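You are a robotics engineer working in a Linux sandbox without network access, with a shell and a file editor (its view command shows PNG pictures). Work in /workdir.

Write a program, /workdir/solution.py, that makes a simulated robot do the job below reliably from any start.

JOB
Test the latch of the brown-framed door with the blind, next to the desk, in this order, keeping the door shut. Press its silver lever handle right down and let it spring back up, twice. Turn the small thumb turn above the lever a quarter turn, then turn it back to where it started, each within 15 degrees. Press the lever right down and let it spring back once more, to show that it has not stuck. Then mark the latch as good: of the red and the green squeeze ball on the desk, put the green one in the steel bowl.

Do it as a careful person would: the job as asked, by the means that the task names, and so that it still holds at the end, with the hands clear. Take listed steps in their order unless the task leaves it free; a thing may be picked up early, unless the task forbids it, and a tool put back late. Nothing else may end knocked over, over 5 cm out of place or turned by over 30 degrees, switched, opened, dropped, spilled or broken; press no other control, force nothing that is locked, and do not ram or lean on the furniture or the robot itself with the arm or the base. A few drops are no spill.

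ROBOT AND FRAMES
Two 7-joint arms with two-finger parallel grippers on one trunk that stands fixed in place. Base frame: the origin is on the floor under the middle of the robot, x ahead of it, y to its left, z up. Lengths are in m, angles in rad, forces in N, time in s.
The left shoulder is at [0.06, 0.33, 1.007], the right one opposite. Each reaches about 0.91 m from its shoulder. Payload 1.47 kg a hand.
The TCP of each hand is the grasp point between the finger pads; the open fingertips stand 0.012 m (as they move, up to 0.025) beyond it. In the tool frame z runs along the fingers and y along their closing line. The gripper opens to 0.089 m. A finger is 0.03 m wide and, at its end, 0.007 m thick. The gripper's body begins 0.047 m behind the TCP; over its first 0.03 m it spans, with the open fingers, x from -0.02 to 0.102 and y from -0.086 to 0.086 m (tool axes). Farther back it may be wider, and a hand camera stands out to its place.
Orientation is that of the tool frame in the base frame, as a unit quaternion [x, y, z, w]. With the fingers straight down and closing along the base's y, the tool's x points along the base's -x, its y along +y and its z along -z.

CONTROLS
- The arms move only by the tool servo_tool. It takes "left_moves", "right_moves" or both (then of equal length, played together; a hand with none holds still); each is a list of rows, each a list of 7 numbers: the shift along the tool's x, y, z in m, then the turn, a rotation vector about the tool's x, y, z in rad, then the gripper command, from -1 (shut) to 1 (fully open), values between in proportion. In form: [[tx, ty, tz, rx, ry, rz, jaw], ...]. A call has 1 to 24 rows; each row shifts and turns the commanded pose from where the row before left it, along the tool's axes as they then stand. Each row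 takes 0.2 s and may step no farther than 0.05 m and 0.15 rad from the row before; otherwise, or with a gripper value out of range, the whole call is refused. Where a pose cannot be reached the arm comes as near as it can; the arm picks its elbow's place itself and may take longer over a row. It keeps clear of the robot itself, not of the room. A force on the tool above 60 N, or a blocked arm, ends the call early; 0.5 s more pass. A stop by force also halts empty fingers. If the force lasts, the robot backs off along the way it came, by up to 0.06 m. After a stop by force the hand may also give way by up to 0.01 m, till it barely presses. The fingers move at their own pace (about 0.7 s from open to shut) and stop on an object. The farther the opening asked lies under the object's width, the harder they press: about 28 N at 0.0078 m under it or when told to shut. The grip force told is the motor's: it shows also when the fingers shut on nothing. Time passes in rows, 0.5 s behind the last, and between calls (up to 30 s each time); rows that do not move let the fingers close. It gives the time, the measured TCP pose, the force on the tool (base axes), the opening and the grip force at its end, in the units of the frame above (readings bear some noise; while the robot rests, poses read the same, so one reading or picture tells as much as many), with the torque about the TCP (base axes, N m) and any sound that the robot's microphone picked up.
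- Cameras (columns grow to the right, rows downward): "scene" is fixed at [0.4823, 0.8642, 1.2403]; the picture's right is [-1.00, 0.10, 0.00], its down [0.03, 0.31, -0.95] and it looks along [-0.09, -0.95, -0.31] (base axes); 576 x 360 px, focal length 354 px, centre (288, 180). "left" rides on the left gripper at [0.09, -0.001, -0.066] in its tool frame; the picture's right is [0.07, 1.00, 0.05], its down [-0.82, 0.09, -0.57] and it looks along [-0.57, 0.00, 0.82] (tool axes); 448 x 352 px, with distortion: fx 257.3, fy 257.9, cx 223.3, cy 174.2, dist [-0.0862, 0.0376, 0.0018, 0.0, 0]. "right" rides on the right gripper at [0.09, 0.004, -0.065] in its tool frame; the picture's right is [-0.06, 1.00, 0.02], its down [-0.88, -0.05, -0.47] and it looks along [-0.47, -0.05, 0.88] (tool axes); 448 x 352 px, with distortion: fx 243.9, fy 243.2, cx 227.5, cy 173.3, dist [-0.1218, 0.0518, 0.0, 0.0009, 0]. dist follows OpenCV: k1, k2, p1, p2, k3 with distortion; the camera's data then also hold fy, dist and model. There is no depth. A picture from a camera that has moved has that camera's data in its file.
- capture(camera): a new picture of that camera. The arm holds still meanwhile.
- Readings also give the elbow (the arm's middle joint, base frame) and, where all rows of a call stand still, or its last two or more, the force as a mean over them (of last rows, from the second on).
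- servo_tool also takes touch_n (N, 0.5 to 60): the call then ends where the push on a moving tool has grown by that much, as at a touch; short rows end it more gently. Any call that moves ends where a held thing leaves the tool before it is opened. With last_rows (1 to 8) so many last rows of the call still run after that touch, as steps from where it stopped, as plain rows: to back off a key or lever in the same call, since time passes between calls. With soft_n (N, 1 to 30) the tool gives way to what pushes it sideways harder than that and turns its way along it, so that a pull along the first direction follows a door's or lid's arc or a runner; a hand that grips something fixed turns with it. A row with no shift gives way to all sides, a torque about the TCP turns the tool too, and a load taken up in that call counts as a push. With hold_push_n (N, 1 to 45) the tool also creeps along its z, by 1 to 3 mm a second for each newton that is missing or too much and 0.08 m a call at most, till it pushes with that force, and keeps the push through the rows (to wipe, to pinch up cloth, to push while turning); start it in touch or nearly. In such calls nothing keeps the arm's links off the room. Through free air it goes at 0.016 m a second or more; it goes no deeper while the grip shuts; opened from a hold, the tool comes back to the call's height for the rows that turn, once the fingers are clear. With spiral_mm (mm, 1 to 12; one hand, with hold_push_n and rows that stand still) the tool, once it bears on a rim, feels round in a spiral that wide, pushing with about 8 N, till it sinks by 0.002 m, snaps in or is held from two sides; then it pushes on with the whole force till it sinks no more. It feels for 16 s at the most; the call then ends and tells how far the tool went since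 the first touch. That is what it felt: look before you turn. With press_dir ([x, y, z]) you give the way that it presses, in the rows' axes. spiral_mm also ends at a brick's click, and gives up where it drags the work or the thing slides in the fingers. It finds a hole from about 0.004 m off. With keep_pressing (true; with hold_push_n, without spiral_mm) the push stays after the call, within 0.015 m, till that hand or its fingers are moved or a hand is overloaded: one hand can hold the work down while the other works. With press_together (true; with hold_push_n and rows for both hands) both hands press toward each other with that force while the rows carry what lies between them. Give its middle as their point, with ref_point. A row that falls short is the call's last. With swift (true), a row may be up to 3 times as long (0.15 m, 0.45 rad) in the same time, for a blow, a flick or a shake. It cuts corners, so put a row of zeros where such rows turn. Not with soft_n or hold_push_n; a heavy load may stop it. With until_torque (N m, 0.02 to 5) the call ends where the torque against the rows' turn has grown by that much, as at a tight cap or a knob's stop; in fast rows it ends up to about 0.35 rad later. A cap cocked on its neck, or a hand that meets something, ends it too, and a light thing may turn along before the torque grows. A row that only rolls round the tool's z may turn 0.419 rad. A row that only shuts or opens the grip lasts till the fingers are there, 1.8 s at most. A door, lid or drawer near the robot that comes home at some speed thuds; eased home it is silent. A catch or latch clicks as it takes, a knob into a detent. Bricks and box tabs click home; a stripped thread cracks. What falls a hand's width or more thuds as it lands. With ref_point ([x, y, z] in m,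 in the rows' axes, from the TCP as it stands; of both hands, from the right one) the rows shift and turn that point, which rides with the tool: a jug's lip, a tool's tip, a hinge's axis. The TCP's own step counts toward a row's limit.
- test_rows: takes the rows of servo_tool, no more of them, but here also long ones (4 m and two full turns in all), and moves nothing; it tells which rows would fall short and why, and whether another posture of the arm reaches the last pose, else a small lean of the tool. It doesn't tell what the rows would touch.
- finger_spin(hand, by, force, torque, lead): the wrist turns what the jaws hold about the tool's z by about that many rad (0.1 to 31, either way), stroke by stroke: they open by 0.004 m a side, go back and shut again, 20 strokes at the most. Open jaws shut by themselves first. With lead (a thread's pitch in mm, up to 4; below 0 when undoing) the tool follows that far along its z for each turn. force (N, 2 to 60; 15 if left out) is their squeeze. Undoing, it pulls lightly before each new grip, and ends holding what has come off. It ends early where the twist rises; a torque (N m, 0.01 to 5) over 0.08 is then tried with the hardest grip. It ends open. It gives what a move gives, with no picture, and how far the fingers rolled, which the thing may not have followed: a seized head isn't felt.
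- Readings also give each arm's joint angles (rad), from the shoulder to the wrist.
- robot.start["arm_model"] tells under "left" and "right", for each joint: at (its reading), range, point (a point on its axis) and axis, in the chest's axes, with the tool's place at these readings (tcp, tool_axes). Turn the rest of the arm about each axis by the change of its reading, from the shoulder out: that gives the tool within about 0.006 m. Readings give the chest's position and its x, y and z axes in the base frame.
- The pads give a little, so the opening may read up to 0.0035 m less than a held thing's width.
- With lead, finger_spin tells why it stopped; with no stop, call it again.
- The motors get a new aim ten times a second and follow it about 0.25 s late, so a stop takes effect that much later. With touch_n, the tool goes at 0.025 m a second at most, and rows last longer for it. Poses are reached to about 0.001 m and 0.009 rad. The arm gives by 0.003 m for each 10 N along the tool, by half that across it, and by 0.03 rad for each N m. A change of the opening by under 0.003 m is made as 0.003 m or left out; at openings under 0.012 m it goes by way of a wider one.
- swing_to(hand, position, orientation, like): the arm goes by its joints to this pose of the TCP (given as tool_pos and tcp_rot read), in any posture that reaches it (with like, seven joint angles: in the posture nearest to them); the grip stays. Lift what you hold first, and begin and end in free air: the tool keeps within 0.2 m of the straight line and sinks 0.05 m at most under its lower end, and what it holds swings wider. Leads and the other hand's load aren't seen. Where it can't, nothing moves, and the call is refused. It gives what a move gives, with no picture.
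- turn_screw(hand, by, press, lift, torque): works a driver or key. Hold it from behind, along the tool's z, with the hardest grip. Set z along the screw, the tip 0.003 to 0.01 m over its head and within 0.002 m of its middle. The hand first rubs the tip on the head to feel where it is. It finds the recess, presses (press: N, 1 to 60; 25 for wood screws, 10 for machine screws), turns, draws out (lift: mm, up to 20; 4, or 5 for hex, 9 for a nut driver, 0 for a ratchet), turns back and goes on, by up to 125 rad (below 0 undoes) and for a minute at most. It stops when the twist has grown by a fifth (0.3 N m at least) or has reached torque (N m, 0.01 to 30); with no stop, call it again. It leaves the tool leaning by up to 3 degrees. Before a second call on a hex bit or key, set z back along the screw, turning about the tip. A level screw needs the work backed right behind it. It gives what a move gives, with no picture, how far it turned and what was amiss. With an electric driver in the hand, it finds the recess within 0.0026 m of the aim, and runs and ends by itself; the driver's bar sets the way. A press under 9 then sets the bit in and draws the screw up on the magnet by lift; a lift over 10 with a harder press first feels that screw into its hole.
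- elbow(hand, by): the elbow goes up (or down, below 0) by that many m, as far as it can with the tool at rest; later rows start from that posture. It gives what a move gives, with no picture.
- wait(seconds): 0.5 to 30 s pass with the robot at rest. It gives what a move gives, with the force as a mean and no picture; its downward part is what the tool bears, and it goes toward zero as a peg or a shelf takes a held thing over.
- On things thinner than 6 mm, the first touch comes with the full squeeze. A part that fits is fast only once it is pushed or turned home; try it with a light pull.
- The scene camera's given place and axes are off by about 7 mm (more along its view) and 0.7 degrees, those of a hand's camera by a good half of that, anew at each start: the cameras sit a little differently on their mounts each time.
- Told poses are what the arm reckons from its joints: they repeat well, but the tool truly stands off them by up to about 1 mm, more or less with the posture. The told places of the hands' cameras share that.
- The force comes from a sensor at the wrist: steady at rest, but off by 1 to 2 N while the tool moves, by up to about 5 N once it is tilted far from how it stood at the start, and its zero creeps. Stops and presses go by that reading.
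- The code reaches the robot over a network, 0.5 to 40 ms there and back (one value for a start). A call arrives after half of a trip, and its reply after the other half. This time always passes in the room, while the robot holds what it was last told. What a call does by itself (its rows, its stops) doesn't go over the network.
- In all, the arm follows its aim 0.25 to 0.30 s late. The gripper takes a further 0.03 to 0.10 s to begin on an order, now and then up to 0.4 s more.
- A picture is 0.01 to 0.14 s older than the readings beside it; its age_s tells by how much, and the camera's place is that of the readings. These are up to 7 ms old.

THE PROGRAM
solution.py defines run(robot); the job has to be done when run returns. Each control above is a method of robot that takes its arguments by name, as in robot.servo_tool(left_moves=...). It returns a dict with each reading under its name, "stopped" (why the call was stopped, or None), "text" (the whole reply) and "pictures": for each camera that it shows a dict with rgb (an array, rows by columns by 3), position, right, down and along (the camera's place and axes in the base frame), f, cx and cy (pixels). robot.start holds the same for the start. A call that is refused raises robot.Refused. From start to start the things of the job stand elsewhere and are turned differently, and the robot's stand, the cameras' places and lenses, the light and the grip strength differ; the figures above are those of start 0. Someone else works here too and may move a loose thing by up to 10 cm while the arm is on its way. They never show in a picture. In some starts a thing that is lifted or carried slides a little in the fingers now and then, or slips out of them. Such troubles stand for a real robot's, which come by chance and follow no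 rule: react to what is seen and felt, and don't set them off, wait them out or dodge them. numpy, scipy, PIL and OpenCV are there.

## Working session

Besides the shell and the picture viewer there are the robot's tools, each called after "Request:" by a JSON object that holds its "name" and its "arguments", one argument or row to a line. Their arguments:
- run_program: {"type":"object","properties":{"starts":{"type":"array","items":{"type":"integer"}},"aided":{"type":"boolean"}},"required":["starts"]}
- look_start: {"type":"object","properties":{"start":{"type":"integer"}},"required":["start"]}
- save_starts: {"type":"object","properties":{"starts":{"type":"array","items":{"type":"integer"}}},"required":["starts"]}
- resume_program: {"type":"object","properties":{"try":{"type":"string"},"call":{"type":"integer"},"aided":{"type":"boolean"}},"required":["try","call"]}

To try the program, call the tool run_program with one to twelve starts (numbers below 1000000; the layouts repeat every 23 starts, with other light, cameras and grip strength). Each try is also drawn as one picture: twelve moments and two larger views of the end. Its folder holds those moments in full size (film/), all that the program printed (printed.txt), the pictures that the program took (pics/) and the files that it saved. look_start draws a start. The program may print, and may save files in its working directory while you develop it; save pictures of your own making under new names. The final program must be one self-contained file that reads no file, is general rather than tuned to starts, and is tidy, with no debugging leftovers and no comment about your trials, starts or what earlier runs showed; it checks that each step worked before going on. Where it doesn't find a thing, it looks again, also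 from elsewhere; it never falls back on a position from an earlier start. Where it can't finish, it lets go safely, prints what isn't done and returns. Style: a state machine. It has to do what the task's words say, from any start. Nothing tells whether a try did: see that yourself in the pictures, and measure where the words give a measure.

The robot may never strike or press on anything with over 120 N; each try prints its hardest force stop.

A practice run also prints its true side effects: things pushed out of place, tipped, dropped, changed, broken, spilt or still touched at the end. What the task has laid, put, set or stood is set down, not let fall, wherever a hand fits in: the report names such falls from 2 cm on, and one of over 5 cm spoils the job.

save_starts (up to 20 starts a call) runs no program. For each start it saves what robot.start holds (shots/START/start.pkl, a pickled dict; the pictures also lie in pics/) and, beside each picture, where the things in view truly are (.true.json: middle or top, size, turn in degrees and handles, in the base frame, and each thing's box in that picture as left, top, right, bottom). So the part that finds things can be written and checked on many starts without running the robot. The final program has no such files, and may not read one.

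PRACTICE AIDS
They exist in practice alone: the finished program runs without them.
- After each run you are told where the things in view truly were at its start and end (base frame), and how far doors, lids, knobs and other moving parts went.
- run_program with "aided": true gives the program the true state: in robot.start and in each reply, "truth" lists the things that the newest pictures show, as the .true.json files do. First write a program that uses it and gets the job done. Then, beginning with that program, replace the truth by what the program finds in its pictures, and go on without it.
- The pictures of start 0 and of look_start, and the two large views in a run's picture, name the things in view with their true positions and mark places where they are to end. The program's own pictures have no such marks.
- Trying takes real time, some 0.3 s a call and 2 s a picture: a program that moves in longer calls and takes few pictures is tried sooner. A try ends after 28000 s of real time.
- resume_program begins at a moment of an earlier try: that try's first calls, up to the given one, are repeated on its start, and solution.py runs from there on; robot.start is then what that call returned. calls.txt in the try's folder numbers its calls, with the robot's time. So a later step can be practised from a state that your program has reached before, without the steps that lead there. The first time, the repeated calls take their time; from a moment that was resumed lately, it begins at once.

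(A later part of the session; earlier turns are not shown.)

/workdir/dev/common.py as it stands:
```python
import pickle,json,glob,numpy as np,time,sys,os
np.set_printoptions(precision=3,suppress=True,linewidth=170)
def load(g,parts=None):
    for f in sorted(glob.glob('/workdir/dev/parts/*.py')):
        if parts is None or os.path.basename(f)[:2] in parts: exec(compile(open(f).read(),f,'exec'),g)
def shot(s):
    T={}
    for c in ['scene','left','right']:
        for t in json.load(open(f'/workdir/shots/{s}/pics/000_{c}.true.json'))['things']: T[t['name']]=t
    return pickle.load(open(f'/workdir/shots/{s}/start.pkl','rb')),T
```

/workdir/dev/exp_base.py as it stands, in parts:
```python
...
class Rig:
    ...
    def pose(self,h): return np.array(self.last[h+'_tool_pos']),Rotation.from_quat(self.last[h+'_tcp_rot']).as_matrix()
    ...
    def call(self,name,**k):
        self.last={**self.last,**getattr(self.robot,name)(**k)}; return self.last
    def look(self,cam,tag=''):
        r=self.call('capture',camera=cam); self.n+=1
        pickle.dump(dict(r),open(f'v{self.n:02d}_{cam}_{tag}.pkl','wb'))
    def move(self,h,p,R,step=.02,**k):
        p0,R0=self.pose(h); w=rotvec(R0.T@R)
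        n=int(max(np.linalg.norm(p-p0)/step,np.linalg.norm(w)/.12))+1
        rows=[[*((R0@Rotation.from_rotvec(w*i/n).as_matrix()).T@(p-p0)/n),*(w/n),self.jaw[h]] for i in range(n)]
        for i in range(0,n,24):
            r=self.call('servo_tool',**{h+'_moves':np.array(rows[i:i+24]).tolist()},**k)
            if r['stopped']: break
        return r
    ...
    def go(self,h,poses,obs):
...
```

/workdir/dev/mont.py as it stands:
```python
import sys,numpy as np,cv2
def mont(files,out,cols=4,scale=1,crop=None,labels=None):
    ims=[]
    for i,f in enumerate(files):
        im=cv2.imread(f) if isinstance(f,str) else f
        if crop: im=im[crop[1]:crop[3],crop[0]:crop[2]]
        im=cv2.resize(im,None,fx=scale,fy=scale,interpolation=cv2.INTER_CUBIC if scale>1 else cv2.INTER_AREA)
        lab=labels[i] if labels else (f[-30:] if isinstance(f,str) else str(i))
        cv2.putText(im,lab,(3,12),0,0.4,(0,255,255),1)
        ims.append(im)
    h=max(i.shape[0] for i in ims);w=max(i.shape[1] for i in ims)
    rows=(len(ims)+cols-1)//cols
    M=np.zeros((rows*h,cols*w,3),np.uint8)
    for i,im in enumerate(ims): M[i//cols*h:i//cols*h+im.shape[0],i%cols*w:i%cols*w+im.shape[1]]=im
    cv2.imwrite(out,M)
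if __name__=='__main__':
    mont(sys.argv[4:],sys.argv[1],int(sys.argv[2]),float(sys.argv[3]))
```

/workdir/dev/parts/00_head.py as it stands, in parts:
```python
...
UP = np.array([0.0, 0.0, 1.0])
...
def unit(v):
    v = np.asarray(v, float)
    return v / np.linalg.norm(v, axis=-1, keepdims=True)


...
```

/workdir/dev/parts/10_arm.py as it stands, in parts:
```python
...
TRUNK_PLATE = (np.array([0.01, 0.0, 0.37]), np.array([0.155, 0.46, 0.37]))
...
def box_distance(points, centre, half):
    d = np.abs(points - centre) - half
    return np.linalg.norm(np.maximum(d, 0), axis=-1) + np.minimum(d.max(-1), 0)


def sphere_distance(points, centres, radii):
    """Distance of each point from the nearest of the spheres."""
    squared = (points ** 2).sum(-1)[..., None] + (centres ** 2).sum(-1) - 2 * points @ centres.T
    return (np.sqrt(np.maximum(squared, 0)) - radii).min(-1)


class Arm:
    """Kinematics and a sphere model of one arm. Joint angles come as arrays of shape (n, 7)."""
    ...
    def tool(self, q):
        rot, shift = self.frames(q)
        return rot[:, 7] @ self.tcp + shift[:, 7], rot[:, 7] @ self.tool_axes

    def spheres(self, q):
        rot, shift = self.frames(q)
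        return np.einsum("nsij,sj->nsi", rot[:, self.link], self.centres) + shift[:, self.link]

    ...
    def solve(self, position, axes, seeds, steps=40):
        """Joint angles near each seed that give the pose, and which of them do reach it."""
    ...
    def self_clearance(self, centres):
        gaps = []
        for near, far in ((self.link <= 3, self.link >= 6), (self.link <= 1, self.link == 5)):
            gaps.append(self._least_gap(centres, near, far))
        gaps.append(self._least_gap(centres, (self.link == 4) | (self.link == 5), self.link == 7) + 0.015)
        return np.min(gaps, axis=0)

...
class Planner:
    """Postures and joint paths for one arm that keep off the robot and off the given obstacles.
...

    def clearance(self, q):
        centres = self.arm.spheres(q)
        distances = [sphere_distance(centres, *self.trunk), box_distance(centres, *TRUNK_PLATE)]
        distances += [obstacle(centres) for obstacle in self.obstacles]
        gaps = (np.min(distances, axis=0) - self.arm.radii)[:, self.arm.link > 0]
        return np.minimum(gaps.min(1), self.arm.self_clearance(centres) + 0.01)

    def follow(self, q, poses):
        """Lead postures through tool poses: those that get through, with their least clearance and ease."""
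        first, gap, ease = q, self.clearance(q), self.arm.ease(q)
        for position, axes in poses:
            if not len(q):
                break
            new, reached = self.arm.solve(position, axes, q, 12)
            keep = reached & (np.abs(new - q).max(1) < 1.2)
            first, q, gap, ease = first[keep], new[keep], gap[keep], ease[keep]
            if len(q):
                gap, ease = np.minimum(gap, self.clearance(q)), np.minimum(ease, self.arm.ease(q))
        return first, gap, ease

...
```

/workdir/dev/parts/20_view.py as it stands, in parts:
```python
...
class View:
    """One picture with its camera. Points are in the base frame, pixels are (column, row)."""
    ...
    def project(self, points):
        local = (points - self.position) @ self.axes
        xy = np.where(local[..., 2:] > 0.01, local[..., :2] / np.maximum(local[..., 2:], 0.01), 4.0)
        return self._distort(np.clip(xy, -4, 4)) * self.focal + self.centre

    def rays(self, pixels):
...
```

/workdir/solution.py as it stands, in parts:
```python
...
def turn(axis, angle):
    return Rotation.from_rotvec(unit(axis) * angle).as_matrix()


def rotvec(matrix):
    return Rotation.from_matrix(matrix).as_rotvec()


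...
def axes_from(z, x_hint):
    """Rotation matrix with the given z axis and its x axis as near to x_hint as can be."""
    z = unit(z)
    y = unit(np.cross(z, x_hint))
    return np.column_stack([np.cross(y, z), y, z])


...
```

Request:
{"name": "run_program", "arguments": {
  "starts": [8],
  "aided": true
}}

```text
start 8: the program ran to its end; ended at 68 s after 55 calls; force stops 0; side effects: none; picture: runs/003_start8/film.png
truly, at the start (base frame, m): courtyard door lever middle [0.469, -0.675, 1.124], turned to -0.0 degrees (shut 0.0, open 40.0); courtyard door thumb turn middle [0.557, -0.669, 1.196], turned to -0.0 degrees (shut 0.0, open 90.0); green squeeze ball middle [0.487, 0.011, 0.856]; steel finger bath bowl middle [0.699, -0.107, 0.853], turned 124.0 degrees; courtyard door middle [0.316, -0.925, 1.224], turned to 0.0 degrees (shut 0.0, open 80.0)
truly, at the end (base frame, m): courtyard door lever middle [0.469, -0.675, 1.124], turned to -0.0 degrees (shut 0.0, open 40.0); courtyard door thumb turn middle [0.557, -0.669, 1.196], turned to -0.0 degrees (shut 0.0, open 90.0); green squeeze ball middle [0.487, 0.011, 0.856]; steel finger bath bowl middle [0.699, -0.107, 0.853], turned 124.0 degrees; courtyard door middle [0.316, -0.925, 1.224], turned to 0.0 degrees (shut 0.0, open 80.0)
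truly, parts that move: courtyard door lever turns from 0 (shut) to 40 (open) degrees: -0 at the start, -0 to -0 on the way, -0 at the end; courtyard door thumb turn turns from 0 (shut) to 90 (open) degrees: -0 at the start, -0 to -0 on the way, -0 at the end; courtyard door turns from 0 (shut) to 80 (open) degrees: 0 at the start, 0 to 0 on the way, 0 at the end
.     0.0005 0.0001]
go right 1.0780946327955392 [[ 1.3     0.796  -1.766   2.813  -2.567   1.401  -2.632 ]
 [ 1.519   1.3748 -2.1058  2.3505  1.9552  0.9318 -1.3516]
 [ 1.1885  1.5044 -2.1027  2.5344  2.3625  0.6939 -1.1959]]
  swing 42.8 None [-0.0249  0.0681  0.022  -0.0057  0.0238 -0.0521  0.034 ] [-0.0005 -0.0001 -0.0003]
  swing 44.0 None [ 0.0162 -0.0358 -0.009   0.0035 -0.0164  0.0318  0.0009] [-0.0002 -0.0001 -0.0002]
  swing 45.3 None [ 0.0043  0.0074 -0.0031  0.0028  0.0063 -0.0072 -0.0031] [-0.0004  0.0003 -0.0002]
  swing 46.6 None [ 0.0054 -0.0155 -0.0021 -0.003  -0.0079  0.0137  0.0079] [ 0.0001  0.0002 -0.0004]
  swing 47.8 None [ 0.0115 -0.0224 -0.0071 -0.0007 -0.0221  0.0066  0.0228] [-0.0001 -0.0002  0.0002]
  swing 49.1 None [ 0.0116 -0.0263 -0.0061 -0.0015 -0.0263  0.0015  0.0238] [0.0001 0.0002 0.0001]
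  swing 50.3 None [ 0.0147 -0.0322 -0.0051 -0.0002 -0.0335 -0.0136  0.0257] [-0.      0.      0.0005]
  swing 51.6 None [ 0.0188 -0.032   0.0008  0.002  -0.0298 -0.0277  0.0207] [ 0.0002  0.0002 -0.0003]
  swing 52.9 None [ 0.0179 -0.0289  0.0058 -0.0017 -0.025  -0.0327  0.0097] [ 0.0002 -0.0002  0.0004]
  swing 54.1 None [ 0.076  -0.1308  0.0258 -0.0135 -0.0512 -0.1338 -0.0434] [-0.      0.0003 -0.0001]
  swing 55.6 None [ 0.1045 -0.1884 -0.0073 -0.0314  0.0375 -0.1459 -0.1951] [-0.0011 -0.0005 -0.0005]
0 [ 1.297  1.309 -2.114  2.503  2.405  0.553 -1.4  ] []
0 [ 1.293  1.309 -2.114  2.503  2.405  0.557 -1.401] []
0.8 [ 1.452  1.058 -2.171  2.445  2.543  0.374 -0.949] []
1.6 [ 1.625  0.855 -2.293  2.398  2.763  0.258 -0.569] []
0.8 [ 1.461  1.045 -2.176  2.443  2.548  0.365 -0.967] []
0 [ 1.295  1.314 -2.108  2.499  2.398  0.543 -1.391] []
t: 65.2
left_tool_pos: [0.2834, 0.0956, 1.2587]
left_tcp_rot: [0.625, -0.335, 0.622, 0.333]
left_contact_force: [0.0, 0.3, -0.2]
left_wrist_torque: [-0.02, -0.02, -0.03]
left_opening: 0.0889
left_grip_force: 0.1
left_joint angles: [1.21, -1.166, -0.079, 2.519, 2.381, -0.284, -2.477]
left_elbow: [-0.0242, 0.5641, 1.1712]
right_tool_pos: [0.4552, -0.6093, 1.1955]
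right_tcp_rot: [0.657, -0.264, 0.654, 0.266]
right_contact_force: [3.0, -2.8, 3.2]
right_wrist_torque: [0.38, 0.39, -0.01]
right_opening: 0.0889
right_grip_force: 0.1
right_joint angles: [1.295, 1.314, -2.108, 2.499, 2.398, 0.543, -1.391]
right_elbow: [0.1789, -0.0761, 1.107]
right joints allow a turn about the tool's z of: [5.585, -2.269]
chest position: [-0.0002, 0.0003, 1.0068]
chest axes: [[1.0, 0.0, 0.0], [0.0, 1.0, 0.0], [0.0, 0.0, 1.0]]
```

```bash
cd /workdir/dev; grep -v '^ \[' ../runs/003_start8/printed.txt | grep -v swing | head -12 | cut -c1-100; python3 mont.py m.png 3 1.6 $(ls ../runs/003_start8/pics/*.png | grep -v /000_ | grep -v scene)
```

```text
go left 1.8387794380828708 [[ 1.103  -0.494  -0.546   1.325  -0.314   2.222  -2.726 ]
go right 1.8546837393424325 [[-1.257  -0.276   0.003   1.278   0.      2.14    1.89  ]
refused it found no way there; nothing moved
go right 1.1501086107925 [[-0.717  -0.592  -0.22    1.986  -1.285   1.342   2.066 ]
go right 1.8339522553367367 [[-0.138   0.148   0.187   2.149  -1.745   1.908   2.253 ]
go right 1.3400757761404518 [[-0.091  -0.737  -0.424   2.311  -0.962   0.557   0.771 ]
go right 1.1024088807435215 [[ 0.661  -0.96   -1.815   2.304  -1.562  -0.93    0.319 ]
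go right 1.0780946327955392 [[ 1.3     0.796  -1.766   2.813  -2.567   1.401  -2.632 ]
0 [ 1.297  1.309 -2.114  2.503  2.405  0.553 -1.4  ] []
0 [ 1.293  1.309 -2.114  2.503  2.405  0.557 -1.401] []
0.8 [ 1.452  1.058 -2.171  2.445  2.543  0.374 -0.949] []
1.6 [ 1.625  0.855 -2.293  2.398  2.763  0.258 -0.569] []
```

View /workdir/dev/m.png

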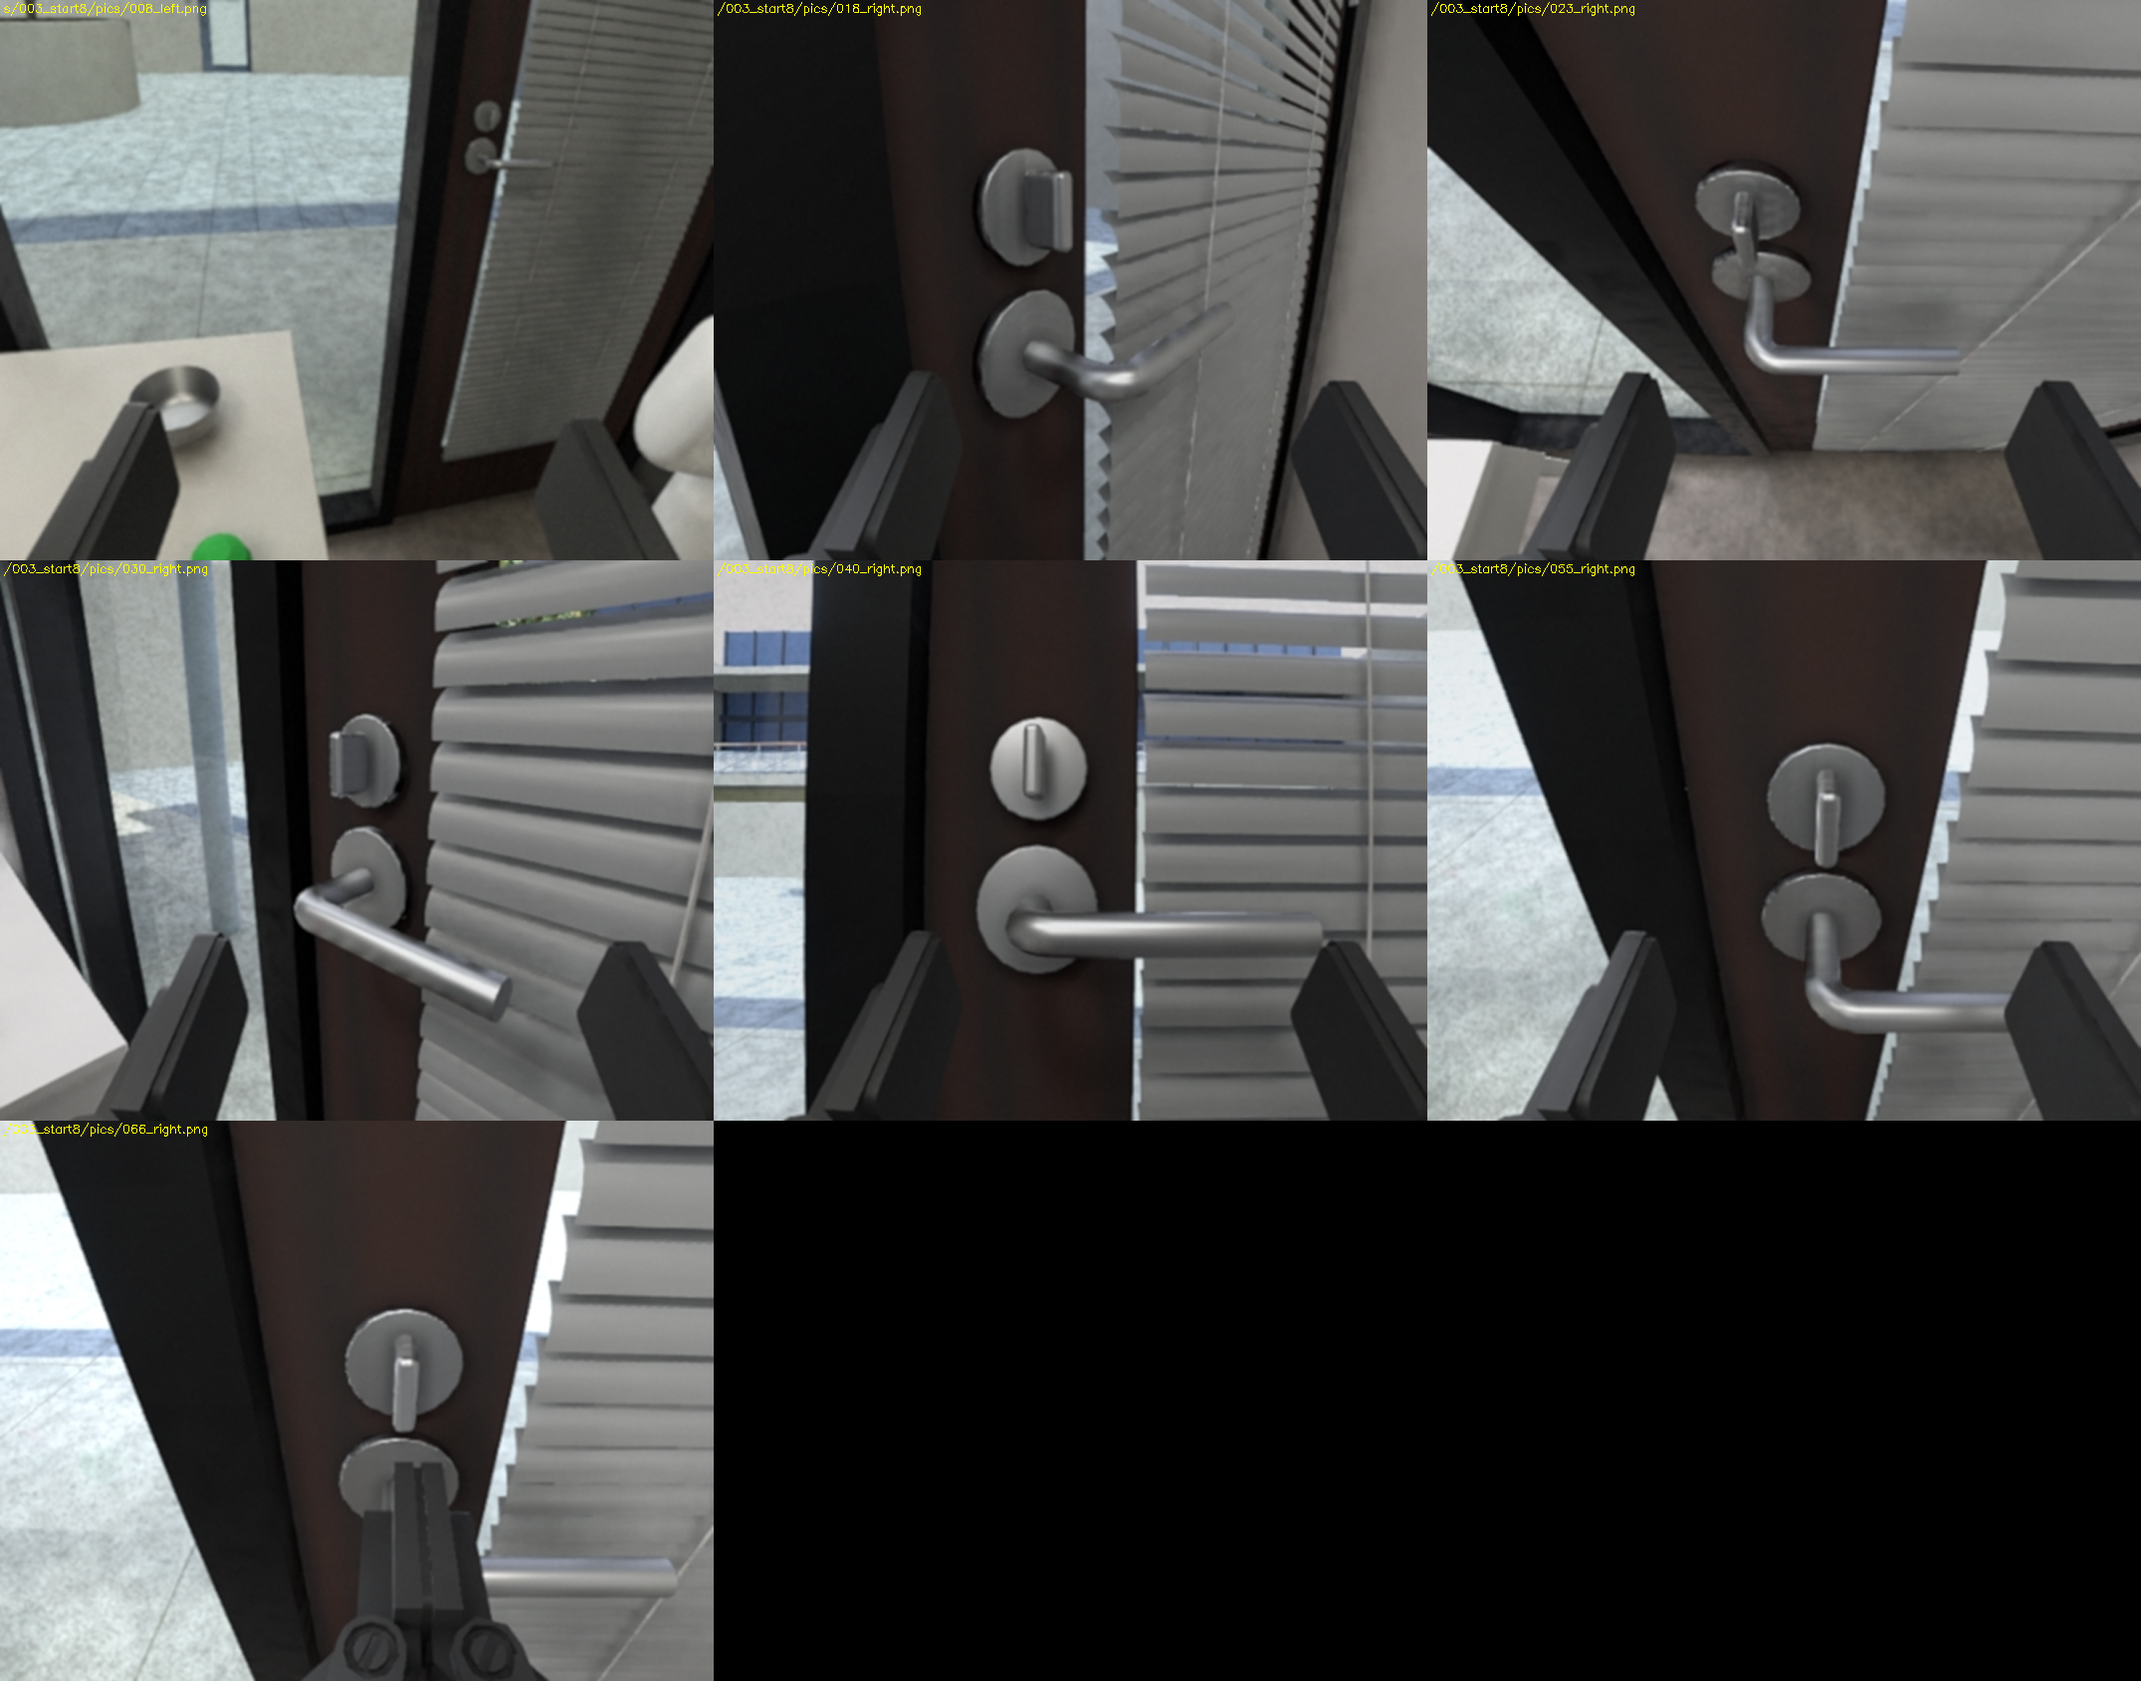

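```bash
cd /workdir/dev && sed -n 9,22p ../runs/003_start8/printed.txt; cat > t3.py <<'E'
from common import *
load(globals())
V=[];
for f in sorted(glob.glob('../runs/003_start8/v*right*.pkl')):
    r=pickle.load(open(f,'rb'));V.append(View(r['pictures']['right']))
st,T=shot(8)
L=T['courtyard door lever'];n=unit(L['axis']);P=np.array(L['pivot']);U=np.array(T['courtyard door thumb turn']['pivot']);u=np.cross(n,UP)
print([t for t in r['truth'] if 'lever' in t['name']])
F=np.column_stack([u,n,UP])
def tri(name,pts):
    A=np.zeros((3,3));b=np.zeros(3);obs=[]
    for x,y in pts:
        i=int(x//717)+3*int(y//563)-1;px=np.array([(x%717+.5)/1.6-.5,(y%563+.5)/1.6-.5]);v=V[i];d=v.rays(px);M=np.eye(3)-np.outer(d,d);A+=M;b+=M@v.position;obs.append((v,px))
    p=np.linalg.solve(A,b);print(name,((p-P)@F*1000).round(1),[np.linalg.norm(v.project(p)-px).round(1) for v,px in obs])
tri('upper rose',[(1029,208),(1756,205),(370,764),(1043,772),(1835,802)])
tri('lower rose',[(1032,356),(1769,278),(370,883),(1042,914),(1830,922)])
tri('blade front top',[(1069,173),(1749,229),(337,737),(1038,728),(1837,797)])
tri('blade front bot',[(1071,252),(337,800),(1038,802),(1835,871)])
tri('lever tip',[(1230,315),(1969,364),(506,1004),(1328,940),(680,1584)])
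tri('lever bend',[(1122,382),(1783,361),(318,912),(1860,1017)])
tri('lever neck root',[(1040,353),(366,882),(1830,925)])
a=Arm('right',st)
q0=np.array([-1.257,-0.276,0.003,1.278,0.,2.14,1.89])
E
python3 t3.py
```

```text
go right 1.8546837393424325 [[-1.257  -0.276   0.003   1.278   0.      2.14    1.89  ]
 [-0.1477 -0.9109 -0.4554  2.6979 -2.5895  0.5599  2.2583]]
  swing 9.3 None [ 0.0041 -0.0022 -0.0016  0.0033 -0.0044 -0.0026  0.0016] [-0.0001 -0.0004 -0.0001]
  swing 10.5 None [-0.0138 -0.0024  0.0068  0.0027  0.0082 -0.0063 -0.0038] [-0.      0.0004  0.0003]
  swing 11.8 None [-0.0146  0.0014  0.0062 -0.002   0.0098 -0.0079 -0.0082] [ 0.0001 -0.0005  0.0005]
refused it found no way there; nothing moved
go right 1.1501086107925 [[-0.717  -0.592  -0.22    1.986  -1.285   1.342   2.066 ]
 [-0.3802 -0.0525  0.4613  2.3551 -1.3619  1.8766  2.0222]
 [-0.1404  0.1485  0.1889  2.1492 -1.7447  1.9073  2.2496]]
  swing 13.1 None [ 0.0006 -0.0027  0.0014  0.0054 -0.0046 -0.0023  0.0029] [ 0.0012  0.0003 -0.0007]
  swing 14.4 None [ 0.0452  0.0035 -0.0403  0.0009  0.0009  0.0044  0.0038] [ 0.0002  0.0008 -0.0008]
  swing 15.7 None [ 0.0024 -0.0005 -0.0019 -0.0002 -0.0003  0.0007  0.0034] [0.0005 0.     0.0001]
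go right 1.8339522553367367 [[-0.138   0.148   0.187   2.149  -1.745   1.908   2.253 ]
 [ 0.432  -0.9598 -0.6333  2.2698 -1.3587  0.9366  0.9706]]
[{'name': 'courtyard door lever', 'centre': [0.469, -0.675, 1.124], 'handles': [[0.443, -0.69, 1.124]], 'moves': 'turns', 'axis': [0.72, -0.69, 0.0], 'pivot': [0.513, -0.665, 1.124], 'now': -0.0, 'shut_open': [0.0, 40.0]}]
upper rose [ 2.2 20.6 71.4] [np.float64(1.1), np.float64(1.4), np.float64(2.2), np.float64(1.9), np.float64(1.4)]
lower rose [ 1.9 20.8 -4.7] [np.float64(1.2), np.float64(1.3), np.float64(2.6), np.float64(1.2), np.float64(1.7)]
blade front top [ 2.5 -5.4 88. ] [np.float64(1.4), np.float64(1.0), np.float64(2.1), np.float64(1.5), np.float64(1.0)]
blade front bot [ 3.  -5.9 53.5] [np.float64(1.1), np.float64(1.6), np.float64(1.7), np.float64(1.4)]
lever tip [123.6 -37.6  -2.2] [np.float64(2.2), np.float64(0.1), np.float64(5.5), np.float64(2.5), np.float64(5.9)]
lever bend [ 13.4 -33.4  -4.5] [np.float64(5.2), np.float64(3.0), np.float64(5.9), np.float64(6.6)]
lever neck root [ 3.3 16.8 -2.3] [np.float64(1.0), np.float64(1.9), np.float64(1.3)]
```

```bash
cd /workdir/dev && cat >> t3.py <<'E'
Q=np.linspace(q0,[-0.1477,-0.9109,-0.4554,2.6979,-2.5895,0.5599,2.2583],7)
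print(a.tool(Q)[0]);C=a.spheres(Q);print(a.self_clearance(C),Planner(a,[]).clearance(Q),((P-C)@n-a.radii).min(1),((C-P)@u+a.radii).max(1))
print(T['courtyard door'],(np.array(T['courtyard door']['pivot'])-P)@F)
for s in (1,19):
    st,T=shot(s)
    L=T['courtyard door lever'];n=unit(L['axis']);P=np.array(L['pivot']);u=np.cross(n,UP);F=np.column_stack([u,n,UP])
    print((np.array(T['door blind wand']['handles'])-P)@F,(np.array(T['courtyard door']['pivot'])-P)@F)
for s in range(20):
    st,T=shot(s)
    L=T['courtyard door lever'];n=unit(L['axis']);P=np.array(L['pivot']);u=np.cross(n,UP);F=np.column_stack([u,n,UP]);U=T['courtyard door thumb turn'];B=T['steel finger bath bowl'];G=T['green squeeze ball']
    print(s,(np.array(L['handles'][0])-P)@F,(np.array(U['pivot'])-P)[2].round(3),P[2],round(B['foot_top_z'][0]/P[2],3),'bowl',((np.array(B['centre'])-P)@F)[:2],'ball',((np.array(G['centre'])-P)@F)[:2],round(G['top_z']-B['foot_top_z'][0],3),((np.array(T['courtyard door']['pivot'])-P)@F)[:2] if 'courtyard door' in T else '')
E
python3 t3.py | tail -n +9
```

```text
[[ 0.151 -0.608  1.306]
 [ 0.086 -0.664  1.297]
 [ 0.049 -0.718  1.317]
 [ 0.074 -0.761  1.344]
 [ 0.166 -0.772  1.344]
 [ 0.293 -0.722  1.293]
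 [ 0.395 -0.602  1.185]]
[0.062 0.062 0.062 0.062 0.062 0.062 0.062] [0.072 0.072 0.072 0.072 0.072 0.072 0.072] [0.234 0.244 0.232 0.189 0.127 0.081 0.103] [0.295 0.345 0.399 0.398 0.351 0.285 0.325]
{'name': 'courtyard door', 'centre': [0.316, -0.925, 1.224], 'handles': [[0.445, -0.692, 1.124]], 'moves': 'turns', 'axis': [0.0, 0.0, 1.0], 'pivot': [0.046, -1.192, -0.003], 'now': 0.0, 'shut_open': [0.0, 80.0], 'box': [-3, -8, 238, 362]} [ 0.704  0.027 -1.127]
[[ 0.474 -0.014  0.284]] [ 0.634  0.022 -0.932]
[[ 0.493 -0.012  0.315]] [ 0.659  0.027 -1.038]
0 [ 0.062 -0.03   0.   ] 0.065 1.016 0.735 bowl [-0.577 -0.305] ball [-0.423 -0.442] 0.057 [0.638 0.025]
1 [ 0.061 -0.029  0.   ] 0.06 0.928 0.734 bowl [-0.498 -0.153] ball [-0.423 -0.436] 0.056 [0.634 0.022]
2 [ 0.068 -0.033  0.   ] 0.072 1.117 0.733 bowl [-0.642 -0.117] ball [-0.476 -0.491] 0.063 
3 [ 0.061 -0.03   0.   ] 0.061 0.939 0.733 bowl [-0.451 -0.331] ball [-0.429 -0.445] 0.057 [0.644 0.024]
4 [ 0.069 -0.034  0.   ] 0.074 1.147 0.732 bowl [-0.576 -0.121] ball [-0.484 -0.497] 0.065 [0.723 0.024]
5 [ 0.068 -0.033  0.   ] 0.074 1.165 0.736 bowl [-0.452 -0.17 ] ball [-0.476 -0.496] 0.064 [0.716 0.028]
6 [ 0.067 -0.033  0.   ] 0.071 1.127 0.734 bowl [-0.584 -0.337] ball [-0.471 -0.484] 0.062 [0.704 0.024]
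7 [ 0.066 -0.033  0.   ] 0.07 1.102 0.735 bowl [-0.559 -0.285] ball [-0.469 -0.483] 0.062 
8 [ 0.066 -0.033  0.   ] 0.072 1.124 0.734 bowl [-0.532 -0.252] ball [-0.47  -0.486] 0.062 [0.704 0.027]
9 [ 0.07  -0.034  0.   ] 0.076 1.179 0.733 bowl [-0.477 -0.172] ball [-0.485 -0.506] 0.065 
10 [ 0.062 -0.031  0.   ] 0.062 0.966 0.733 bowl [-0.601 -0.31 ] ball [-0.44  -0.453] 0.058 [0.657 0.022]
11 [ 0.061 -0.03   0.   ] 0.065 1.026 0.735 bowl [-0.479 -0.226] ball [-0.42  -0.436] 0.056 
12 [ 0.07  -0.034  0.   ] 0.076 1.193 0.734 bowl [-0.639 -0.28 ] ball [-0.487 -0.504] 0.065 
13 [ 0.069 -0.035  0.   ] 0.076 1.196 0.733 bowl [-0.481 -0.343] ball [-0.486 -0.503] 0.065 
14 [ 0.069 -0.034  0.   ] 0.072 1.144 0.735 bowl [-0.565 -0.127] ball [-0.478 -0.491] 0.063 
15 [ 0.069 -0.034  0.   ] 0.075 1.166 0.732 bowl [-0.657 -0.3  ] ball [-0.48  -0.499] 0.064 
16 [ 0.06 -0.03  0.  ] 0.064 1.014 0.733 bowl [-0.515 -0.293] ball [-0.423 -0.435] 0.056 [0.632 0.022]
17 [ 0.067 -0.033  0.   ] 0.071 1.114 0.734 bowl [-0.533 -0.13 ] ball [-0.471 -0.486] 0.063 
18 [ 0.069 -0.034  0.   ] 0.076 1.184 0.732 bowl [-0.555 -0.364] ball [-0.488 -0.502] 0.065 
19 [ 0.063 -0.031  0.   ] 0.066 1.029 0.732 bowl [-0.479 -0.203] ball [-0.439 -0.457] 0.059 [0.659 0.027]
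```

```bash
cd /workdir/dev && cat > exp2.py <<'E'
def run(robot):
    g=Rig(robot);T=g.T
    L=T['courtyard door lever'];n=unit(L['axis']);P=np.array(L['pivot']);U=np.array(T['courtyard door thumb turn']['pivot']);u=np.cross(n,UP);F=np.column_stack([u,n,UP])
    desk=T['steel finger bath bowl']['foot_top_z'][1]
    obs=[lambda p:(P-p)@n,lambda p:0.65-(p-P)@u,lambda p:p[...,2]-desk,lambda p:np.linalg.norm(p-P-.06*u,axis=-1)-.06]
    h='right'
    R=axes_from(n,UP)
    def log(tag):
        p,Rm=g.pose(h);r=g.last
        extra=[l for l in r['text'].split('\n') if not l.startswith(('left','right','chest','t:'))]
        print(tag,r['t'],((p-P)@F*1000).round(1),np.degrees(rotvec(Rm@R.T)@F).round(1),'F',(np.array(r[h+'_contact_force'])@F).round(1),'T',(np.array(r[h+'_wrist_torque'])@F).round(2),r[h+'_opening'],r[h+'_grip_force'],r['stopped'],extra)
    def rows(rs,**k): return g.call('servo_tool',**{h+'_moves':[[*r,g.jaw[h]] for r in rs]},**k)
    A=P+.09*u-.04*n+.024*UP
    poses=[(U-.08*n,R),(A,R),(P+turn(n,.7)@(A-P),turn(n,.7)@R),(A,R)]+[(U,turn(n,a)@R) for a in (0,.4,.8,1.2,1.6)]
    if not g.go(h,poses,obs): return
    g.jaw[h]=-1;g.move(h,A-.04*n+.02*UP,R);g.call('wait',seconds=1);log('pre')
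    g.move(h,A+.01*UP,R);log('above');g.look(h)
    rows([[-.005,0,0,0,0,0]]*4,touch_n=3);log('touch')
    rows([[0]*6]*2);log('still')
    for i in range(22):
        p,Rm=g.pose(h)
        rows([[0,0,0,0,0,.04 if i>8 else .05]],ref_point=(Rm.T@(P-p)).tolist());log(f'arc{i}')
        if i==8:
            for k in range(2): rows([[0]*6]*2);log('still')
        if np.linalg.norm(g.last[h+'_contact_force'])>35: break
    for k in range(2): rows([[0]*6]*2);log('still')
    g.look(h)
    p,Rm=g.pose(h);a=rotvec(Rm@R.T)@n
    rows([[0,0,0,0,0,-a/6]]*6,ref_point=(Rm.T@(P-p)).tolist());log('up')
    g.move(h,A+.02*UP,R);log('above');g.move(h,A-.04*n+.02*UP,R)
    g.jaw[h]=2*.028/.089-1
    g.move(h,U-.06*n,R);g.move(h,U-.02*n,R);log('pre');g.look(h)
    rows([[0,0,.002,0,0,0]]*14,touch_n=4);log('touch')
    rows([[0,0,-.004,0,0,0]]);log('back')
    g.jaw[h]=-1;rows([[0]*6]*3);log('grip')
    for i in range(13):
        rows([[0,0,0,0,0,.17 if i<8 else .06]]);log(f'turn{i}')
        if abs(np.array(g.last[h+'_wrist_torque'])@n)>.7: break
    g.look(h)
    p,Rm=g.pose(h);a=rotvec(Rm@R.T)@n
    rows([[0,0,0,0,0,-a/16]]*18,until_torque=.3);log('back')
    g.jaw[h]=2*.028/.089-1;rows([[0]*6]*3);log('open')
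    g.move(h,U-.08*n,R);g.look(h)
E
sed -i "s/                print('  swing'.*/                if np.abs(self.q(h)-q).max()>.1: print('  swing',r['t'],r['stopped'],self.q(h)-q)/" exp_base.py
cat parts/00* parts/10* parts/20* exp_base.py exp2.py > ../solution.py
```

```text
(no output)
```

Request:
{"name": "run_program", "arguments": {
  "starts": [17],
  "aided": true
}}

```text
start 17: the program ran to its end; ended at 0 s after 0 calls; force stops 0; side effects: none; picture: runs/004_start17/film.png
truly, at the start (base frame, m): courtyard door lever middle [0.772, -0.243, 1.114], turned to -0.0 degrees (shut 0.0, open 40.0); courtyard door thumb turn middle [0.836, -0.182, 1.185], turned to -0.0 degrees (shut 0.0, open 90.0); green squeeze ball middle [0.347, 0.298, 0.849]; steel finger bath bowl middle [0.707, 0.335, 0.844], turned -83.0 degrees
truly, at the end (base frame, m): courtyard door lever middle [0.772, -0.243, 1.114], turned to -0.0 degrees (shut 0.0, open 40.0); courtyard door thumb turn middle [0.836, -0.182, 1.185], turned to -0.0 degrees (shut 0.0, open 90.0); green squeeze ball middle [0.347, 0.298, 0.849]; steel finger bath bowl middle [0.707, 0.335, 0.844], turned -83.0 degrees
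truly, parts that move: courtyard door lever turns from 0 (shut) to 40 (open) degrees: -0 at the start, -0 to -0 on the way, -0 at the end; courtyard door thumb turn turns from 0 (shut) to 90 (open) degrees: -0 at the start, -0 to -0 on the way, -0 at the end
no path
```

```bash
cd /workdir; head -38 runs/004*/printed.txt
```

```text
no path
```

```bash
cd /workdir/dev && python3 - <<'E'
s=open('parts/10_arm.py').read()
a=s.index('    def clearance(self, q):');b=s.index('    def follow(')
s=s[:a]+'''    def clearance(self, q, at_work=False):
        """Least gap of each posture. A hand at work may come as near to the room as it must."""
        centres = self.arm.spheres(q)
        room = np.min([obstacle(centres) for obstacle in self.obstacles], axis=0)
        if at_work:
            room[:, self.arm.link == 7] = np.inf
        trunk = np.minimum(sphere_distance(centres, *self.trunk), box_distance(centres, *TRUNK_PLATE))
        gaps = (np.minimum(room, trunk) - self.arm.radii)[:, self.arm.link > 0]
        return np.minimum(gaps.min(1), self.arm.self_clearance(centres) + 0.01)

'''+s[b:]
s=s.replace("np.minimum(gap, self.clearance(q)), np.min","np.minimum(gap, self.clearance(q, True)), np.min")
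open('parts/10_arm.py','w').write(s)
E
cat parts/00* parts/10* parts/20* exp_base.py exp2.py > ../solution.py
```

```text
(no output)
```

Request:
{"name": "run_program", "arguments": {
  "starts": [17],
  "aided": true
}}

```text
start 17: the program crashed; ended at 39 s after 44 calls; force stops 0; side effects: garden lever is still touched; picture: runs/005_start17/film.png
truly, at the start (base frame, m): courtyard door lever middle [0.772, -0.243, 1.114], turned to -0.0 degrees (shut 0.0, open 40.0); courtyard door thumb turn middle [0.836, -0.182, 1.185], turned to -0.0 degrees (shut 0.0, open 90.0); green squeeze ball middle [0.347, 0.298, 0.849]; steel finger bath bowl middle [0.707, 0.335, 0.844], turned -83.0 degrees
truly, at the end (base frame, m): courtyard door lever middle [0.773, -0.234, 1.089], turned to 39.7 degrees (shut 0.0, open 40.0); courtyard door thumb turn middle [0.836, -0.182, 1.185], turned to -0.0 degrees (shut 0.0, open 90.0); green squeeze ball middle [0.347, 0.298, 0.849]; steel finger bath bowl middle [0.707, 0.335, 0.844], turned -83.0 degrees; courtyard door middle [0.813, -0.534, 1.212], turned to -0.0 degrees (shut 0.0, open 80.0)
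truly, parts that move: courtyard door lever turns from 0 (shut) to 40 (open) degrees: -0 at the start, -0 to 39.8 on the way, 39.7 at the end; courtyard door thumb turn turns from 0 (shut) to 90 (open) degrees: -0 at the start, -0 to -0 on the way, -0 at the end; courtyard door turns from 0 (shut) to 80 (open) degrees: 0 at the start, 0 to 0.1 on the way, -0 at the end
] 0.0 22.7 None []
arc11 29.9 [ 94.8 -40.3 -15.2] [ 1.4 32.9  0.8] F [-0.5 -1.4 18.6] T [ 0.1   0.11 -0.05] 0.0 22.9 None []
arc12 30.6 [ 94.4 -40.1 -17.6] [ 1.2 35.2  0.7] F [-0.1 -0.1 19.1] T [ 0.14  0.11 -0.1 ] 0.0 22.0 None []
arc13 31.4 [ 94.1 -40.3 -20.7] [ 1.5 37.5  0.8] F [ 0.5 -0.5 20.4] T [ 0.12  0.13 -0.04] 0.0 22.7 None []
arc14 32.1 [ 93.8 -40.5 -23.6] [ 1.7 40.2  0.6] F [ 1.3  0.9 21.2] T [ 0.14  0.12 -0.03] 0.0 23.1 None []
arc15 32.8 [ 93.6 -40.2 -27.3] [ 1.8 42.1  0.8] F [ 1.5 -2.5 21.8] T [ 0.15  0.14 -0.09] 0.0 22.9 None []
arc16 33.5 [ 93.9 -40.  -30.2] [ 1.7 44.7  0.8] F [ 2.3 -0.6 22.4] T [ 0.16  0.14 -0.06] 0.0 21.9 None []
arc17 34.3 [ 93.1 -40.  -33.2] [ 1.9 47.   0.9] F [ 3.2 -2.  23.1] T [ 0.14  0.15 -0.04] 0.0 22.6 None []
arc18 35.0 [ 92.4 -40.  -36.2] [ 1.7 49.3  0.8] F [ 4.1 -1.4 23.8] T [ 0.16  0.16 -0.01] 0.0 22.9 None []
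arc19 35.7 [ 91.5 -40.  -38.8] [ 1.7 51.6  0.7] F [ 4.3  0.7 24.7] T [ 0.19  0.18 -0.06] 0.0 22.4 None []
arc20 36.5 [ 90.6 -40.3 -41.7] [ 2.1 53.7  1. ] F [ 4.8 -3.4 25.8] T [ 0.11  0.19 -0.05] 0.0 22.9 None ['heard: thud']
arc21 37.2 [ 90.6 -39.8 -45.3] [ 1.9 56.4  0.9] F [ 5.5 -2.5 26.3] T [ 0.12  0.21 -0.06] 0.0 22.8 None []
still 38.1 [ 90.5 -39.8 -45.4] [ 1.9 56.4  0.9] F [ 5.4 -3.  26.3] T [ 0.11  0.21 -0.05] 0.0 22.9 None []
still 39.0 [ 90.5 -39.8 -45.5] [ 1.9 56.4  0.9] F [ 5.6 -2.8 26.2] T [ 0.12  0.21 -0.02] 0.0 21.9 None []
Traceback (most recent call last):
  File "solution.py", line 383, in run
    rows([[0,0,0,0,0,-a/6]]*6,ref_point=(Rm.T@(P-p)).tolist());log('up')
    ~~~~^^^^^^^^^^^^^^^^^^^^^^^^^^^^^^^^^^^^^^^^^^^^^^^^^^^^^^
  File "solution.py", line 366, in rows
    def rows(rs,**k): return g.call('servo_tool',**{h+'_moves':[[*r,g.jaw[h]] for r in rs]},**k)
                             ~~~~~~^^^^^^^^^^^^^^^^^^^^^^^^^^^^^^^^^^^^^^^^^^^^^^^^^^^^^^^^^^^^^
  File "solution.py", line 326, in call
    self.last={**self.last,**getattr(self.robot,name)(**k)}; return self.last
                             ~~~~~~~~~~~~~~~~~~~~~~~~^^^^^
Refused: row 1 steps farther than a row can; nothing moved
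```

```bash
cd /workdir; head -38 runs/005*/printed.txt | cut -c1-170
```

```text
go right 1.3257580658314199 [[ 1.244  -0.478  -0.461   1.401  -0.25    2.161  -2.454 ]
 [ 1.3764  0.3339 -1.1632  1.7566 -0.1663  0.1538  0.1359]
 [ 1.3409  0.717  -1.3491  1.9089 -0.3423 -0.5612  0.9788]
 [ 1.4066  0.9209 -1.736   1.9266 -0.473  -0.4008  0.9997]
 [ 1.391   1.0142 -1.7264  2.0371 -0.3856 -0.5968  1.3557]]
  swing 4.3 None [-0.1582  0.0131  0.1441 -0.0048  0.0211 -0.0004 -0.009 ]
  swing 5.5 None [-0.2362 -0.0143  0.2471  0.0009 -0.0278  0.0041  0.0134]
  swing 9.1 None [ 0.0064 -0.0015  0.0201  0.0083  0.1393  0.0027 -0.1363]
pre 15.7 [ 89.4 -79.4  44.5] [ 0.  -0.  -0.2] F [-0.3 -0.4  0.2] T [ 0.    0.   -0.07] 0.0 23.0 None []
above 17.0 [ 90.1 -39.8  34.3] [ 0.  -0.   0.4] F [-0.1 -0.3  0. ] T [ 0.02  0.   -0.02] 0.0 23.3 None []
touch 18.4 [ 89.9 -40.2  22.9] [ 0.  -0.   0.3] F [ 0.2 -0.4  0.7] T [ 0.04 -0.01 -0.04] 0.0 23.2 stopped in row 4 (right hand): the force on the tool changed by as much 
still 19.3 [ 89.5 -40.1  22.9] [ 0.  -0.   0.4] F [-0.3 -0.3  0.1] T [ 0.02  0.   -0.07] 0.0 22.8 None []
arc0 20.0 [ 91.  -40.   23.1] [0.5 2.9 0.4] F [-1.3 -0.8  6. ] T [ 0.03  0.   -0.08] 0.0 23.1 None []
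arc1 20.8 [ 92.1 -40.1  19.8] [0.4 5.8 0.5] F [-1.4 -0.8  7.8] T [ 0.03  0.   -0.04] 0.0 22.0 None []
arc2 21.5 [ 92.8 -40.7  16.3] [0.6 8.7 0.2] F [-1.   0.4  8.9] T [ 0.03  0.01 -0.03] 0.0 22.4 None []
arc3 22.2 [ 93.7 -40.6  12.4] [ 0.9 11.6  0.3] F [-1.3  0.5 10. ] T [ 0.05  0.02 -0.07] 0.0 22.9 None []
arc4 22.9 [ 94.3 -40.7   8.5] [ 0.7 14.2  0.5] F [-1.2 -0.9 11. ] T [ 0.06  0.01 -0.05] 0.0 22.3 None []
arc5 23.7 [ 94.6 -40.8   5.1] [ 1.  17.   0.6] F [-1.3 -1.6 12.4] T [ 0.05  0.03 -0.04] 0.0 23.1 None []
arc6 24.4 [ 94.9 -40.    1.5] [ 0.8 20.3  0.8] F [-1.2  0.4 13.4] T [ 0.08  0.05 -0.06] 0.0 21.9 None []
arc7 25.1 [ 95.3 -40.1  -2.3] [ 1.1 23.1  0.7] F [-1.3 -0.4 14.6] T [ 0.08  0.07 -0.05] 0.0 22.6 None []
arc8 25.9 [ 95.4 -40.1  -5.4] [ 1.1 25.8  0.7] F [-0.6  0.1 15.5] T [ 0.1   0.07 -0.06] 0.0 22.6 None []
still 26.8 [ 95.4 -40.2  -6. ] [ 1.2 26.   0.8] F [-1.   0.  15.9] T [ 0.07  0.08 -0.04] 0.0 22.6 None []
still 27.7 [ 95.4 -40.2  -6. ] [ 1.2 26.   0.8] F [-1.1  0.  15.6] T [ 0.13  0.07 -0.05] 0.0 22.8 None []
arc9 28.4 [ 94.9 -40.2  -9.4] [ 1.3 28.1  0.6] F [-0.4 -1.1 16.5] T [ 0.11  0.08 -0.06] 0.0 22.7 None []
arc10 29.2 [ 95.2 -40.2 -12.1] [ 1.2 30.8  0.7] F [-0.1 -1.9 17.7] T [ 0.07  0.09 -0.03] 0.0 22.7 None []
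arc11 29.9 [ 94.8 -40.3 -15.2] [ 1.4 32.9  0.8] F [-0.5 -1.4 18.6] T [ 0.1   0.11 -0.05] 0.0 22.9 None []
arc12 30.6 [ 94.4 -40.1 -17.6] [ 1.2 35.2  0.7] F [-0.1 -0.1 19.1] T [ 0.14  0.11 -0.1 ] 0.0 22.0 None []
arc13 31.4 [ 94.1 -40.3 -20.7] [ 1.5 37.5  0.8] F [ 0.5 -0.5 20.4] T [ 0.12  0.13 -0.04] 0.0 22.7 None []
arc14 32.1 [ 93.8 -40.5 -23.6] [ 1.7 40.2  0.6] F [ 1.3  0.9 21.2] T [ 0.14  0.12 -0.03] 0.0 23.1 None []
arc15 32.8 [ 93.6 -40.2 -27.3] [ 1.8 42.1  0.8] F [ 1.5 -2.5 21.8] T [ 0.15  0.14 -0.09] 0.0 22.9 None []
arc16 33.5 [ 93.9 -40.  -30.2] [ 1.7 44.7  0.8] F [ 2.3 -0.6 22.4] T [ 0.16  0.14 -0.06] 0.0 21.9 None []
arc17 34.3 [ 93.1 -40.  -33.2] [ 1.9 47.   0.9] F [ 3.2 -2.  23.1] T [ 0.14  0.15 -0.04] 0.0 22.6 None []
arc18 35.0 [ 92.4 -40.  -36.2] [ 1.7 49.3  0.8] F [ 4.1 -1.4 23.8] T [ 0.16  0.16 -0.01] 0.0 22.9 None []
arc19 35.7 [ 91.5 -40.  -38.8] [ 1.7 51.6  0.7] F [ 4.3  0.7 24.7] T [ 0.19  0.18 -0.06] 0.0 22.4 None []
arc20 36.5 [ 90.6 -40.3 -41.7] [ 2.1 53.7  1. ] F [ 4.8 -3.4 25.8] T [ 0.11  0.19 -0.05] 0.0 22.9 None ['heard: thud']
arc21 37.2 [ 90.6 -39.8 -45.3] [ 1.9 56.4  0.9] F [ 5.5 -2.5 26.3] T [ 0.12  0.21 -0.06] 0.0 22.8 None []
still 38.1 [ 90.5 -39.8 -45.4] [ 1.9 56.4  0.9] F [ 5.4 -3.  26.3] T [ 0.11  0.21 -0.05] 0.0 22.9 None []
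still 39.0 [ 90.5 -39.8 -45.5] [ 1.9 56.4  0.9] F [ 5.6 -2.8 26.2] T [ 0.12  0.21 -0.02] 0.0 21.9 None []
```

```bash
cd /workdir/dev && python3 - <<'E'
s=open('exp2.py').read()
a=s.index("    rows([[-.005");b=s.index("    g.move(h,A+.02*UP,R)")
s=s[:a]+'''    rows([[-.005,0,0,0,0,0]]*12);log('down60')
    rows([[0]*6]*2);log('still')
    rows([[.005,0,0,0,0,0]]*12);log('up60')
    for i in range(4): rows([[-.005,0,0,0,0,0]]*3);log('down15')
    rows([[.005,0,0,0,0,0]]*12);log('up60')
    g.move(h,A+.01*UP,R);log('above')
    rows([[-.005,-.0012,0.0002,0,0,0]]*14);log('down70')
    for i in range(14):
        rows([[-.003,-.002,0,0,0,0]]);log(f'step{i}')
        if np.linalg.norm(g.last[h+'_contact_force'])>42: break
    g.look(h)
    rows([[.005,.0012,0,0,0,0]]*19);log('up95')
'''+s[b:]
s=s.replace("r['stopped'],extra","(r['stopped'] or '')[:230],[e for e in extra if 'stopped' not in e]")
open('exp2.py','w').write(s)
E
cat parts/00* parts/10* parts/20* exp_base.py exp2.py > ../solution.py
```

```text
(no output)
```

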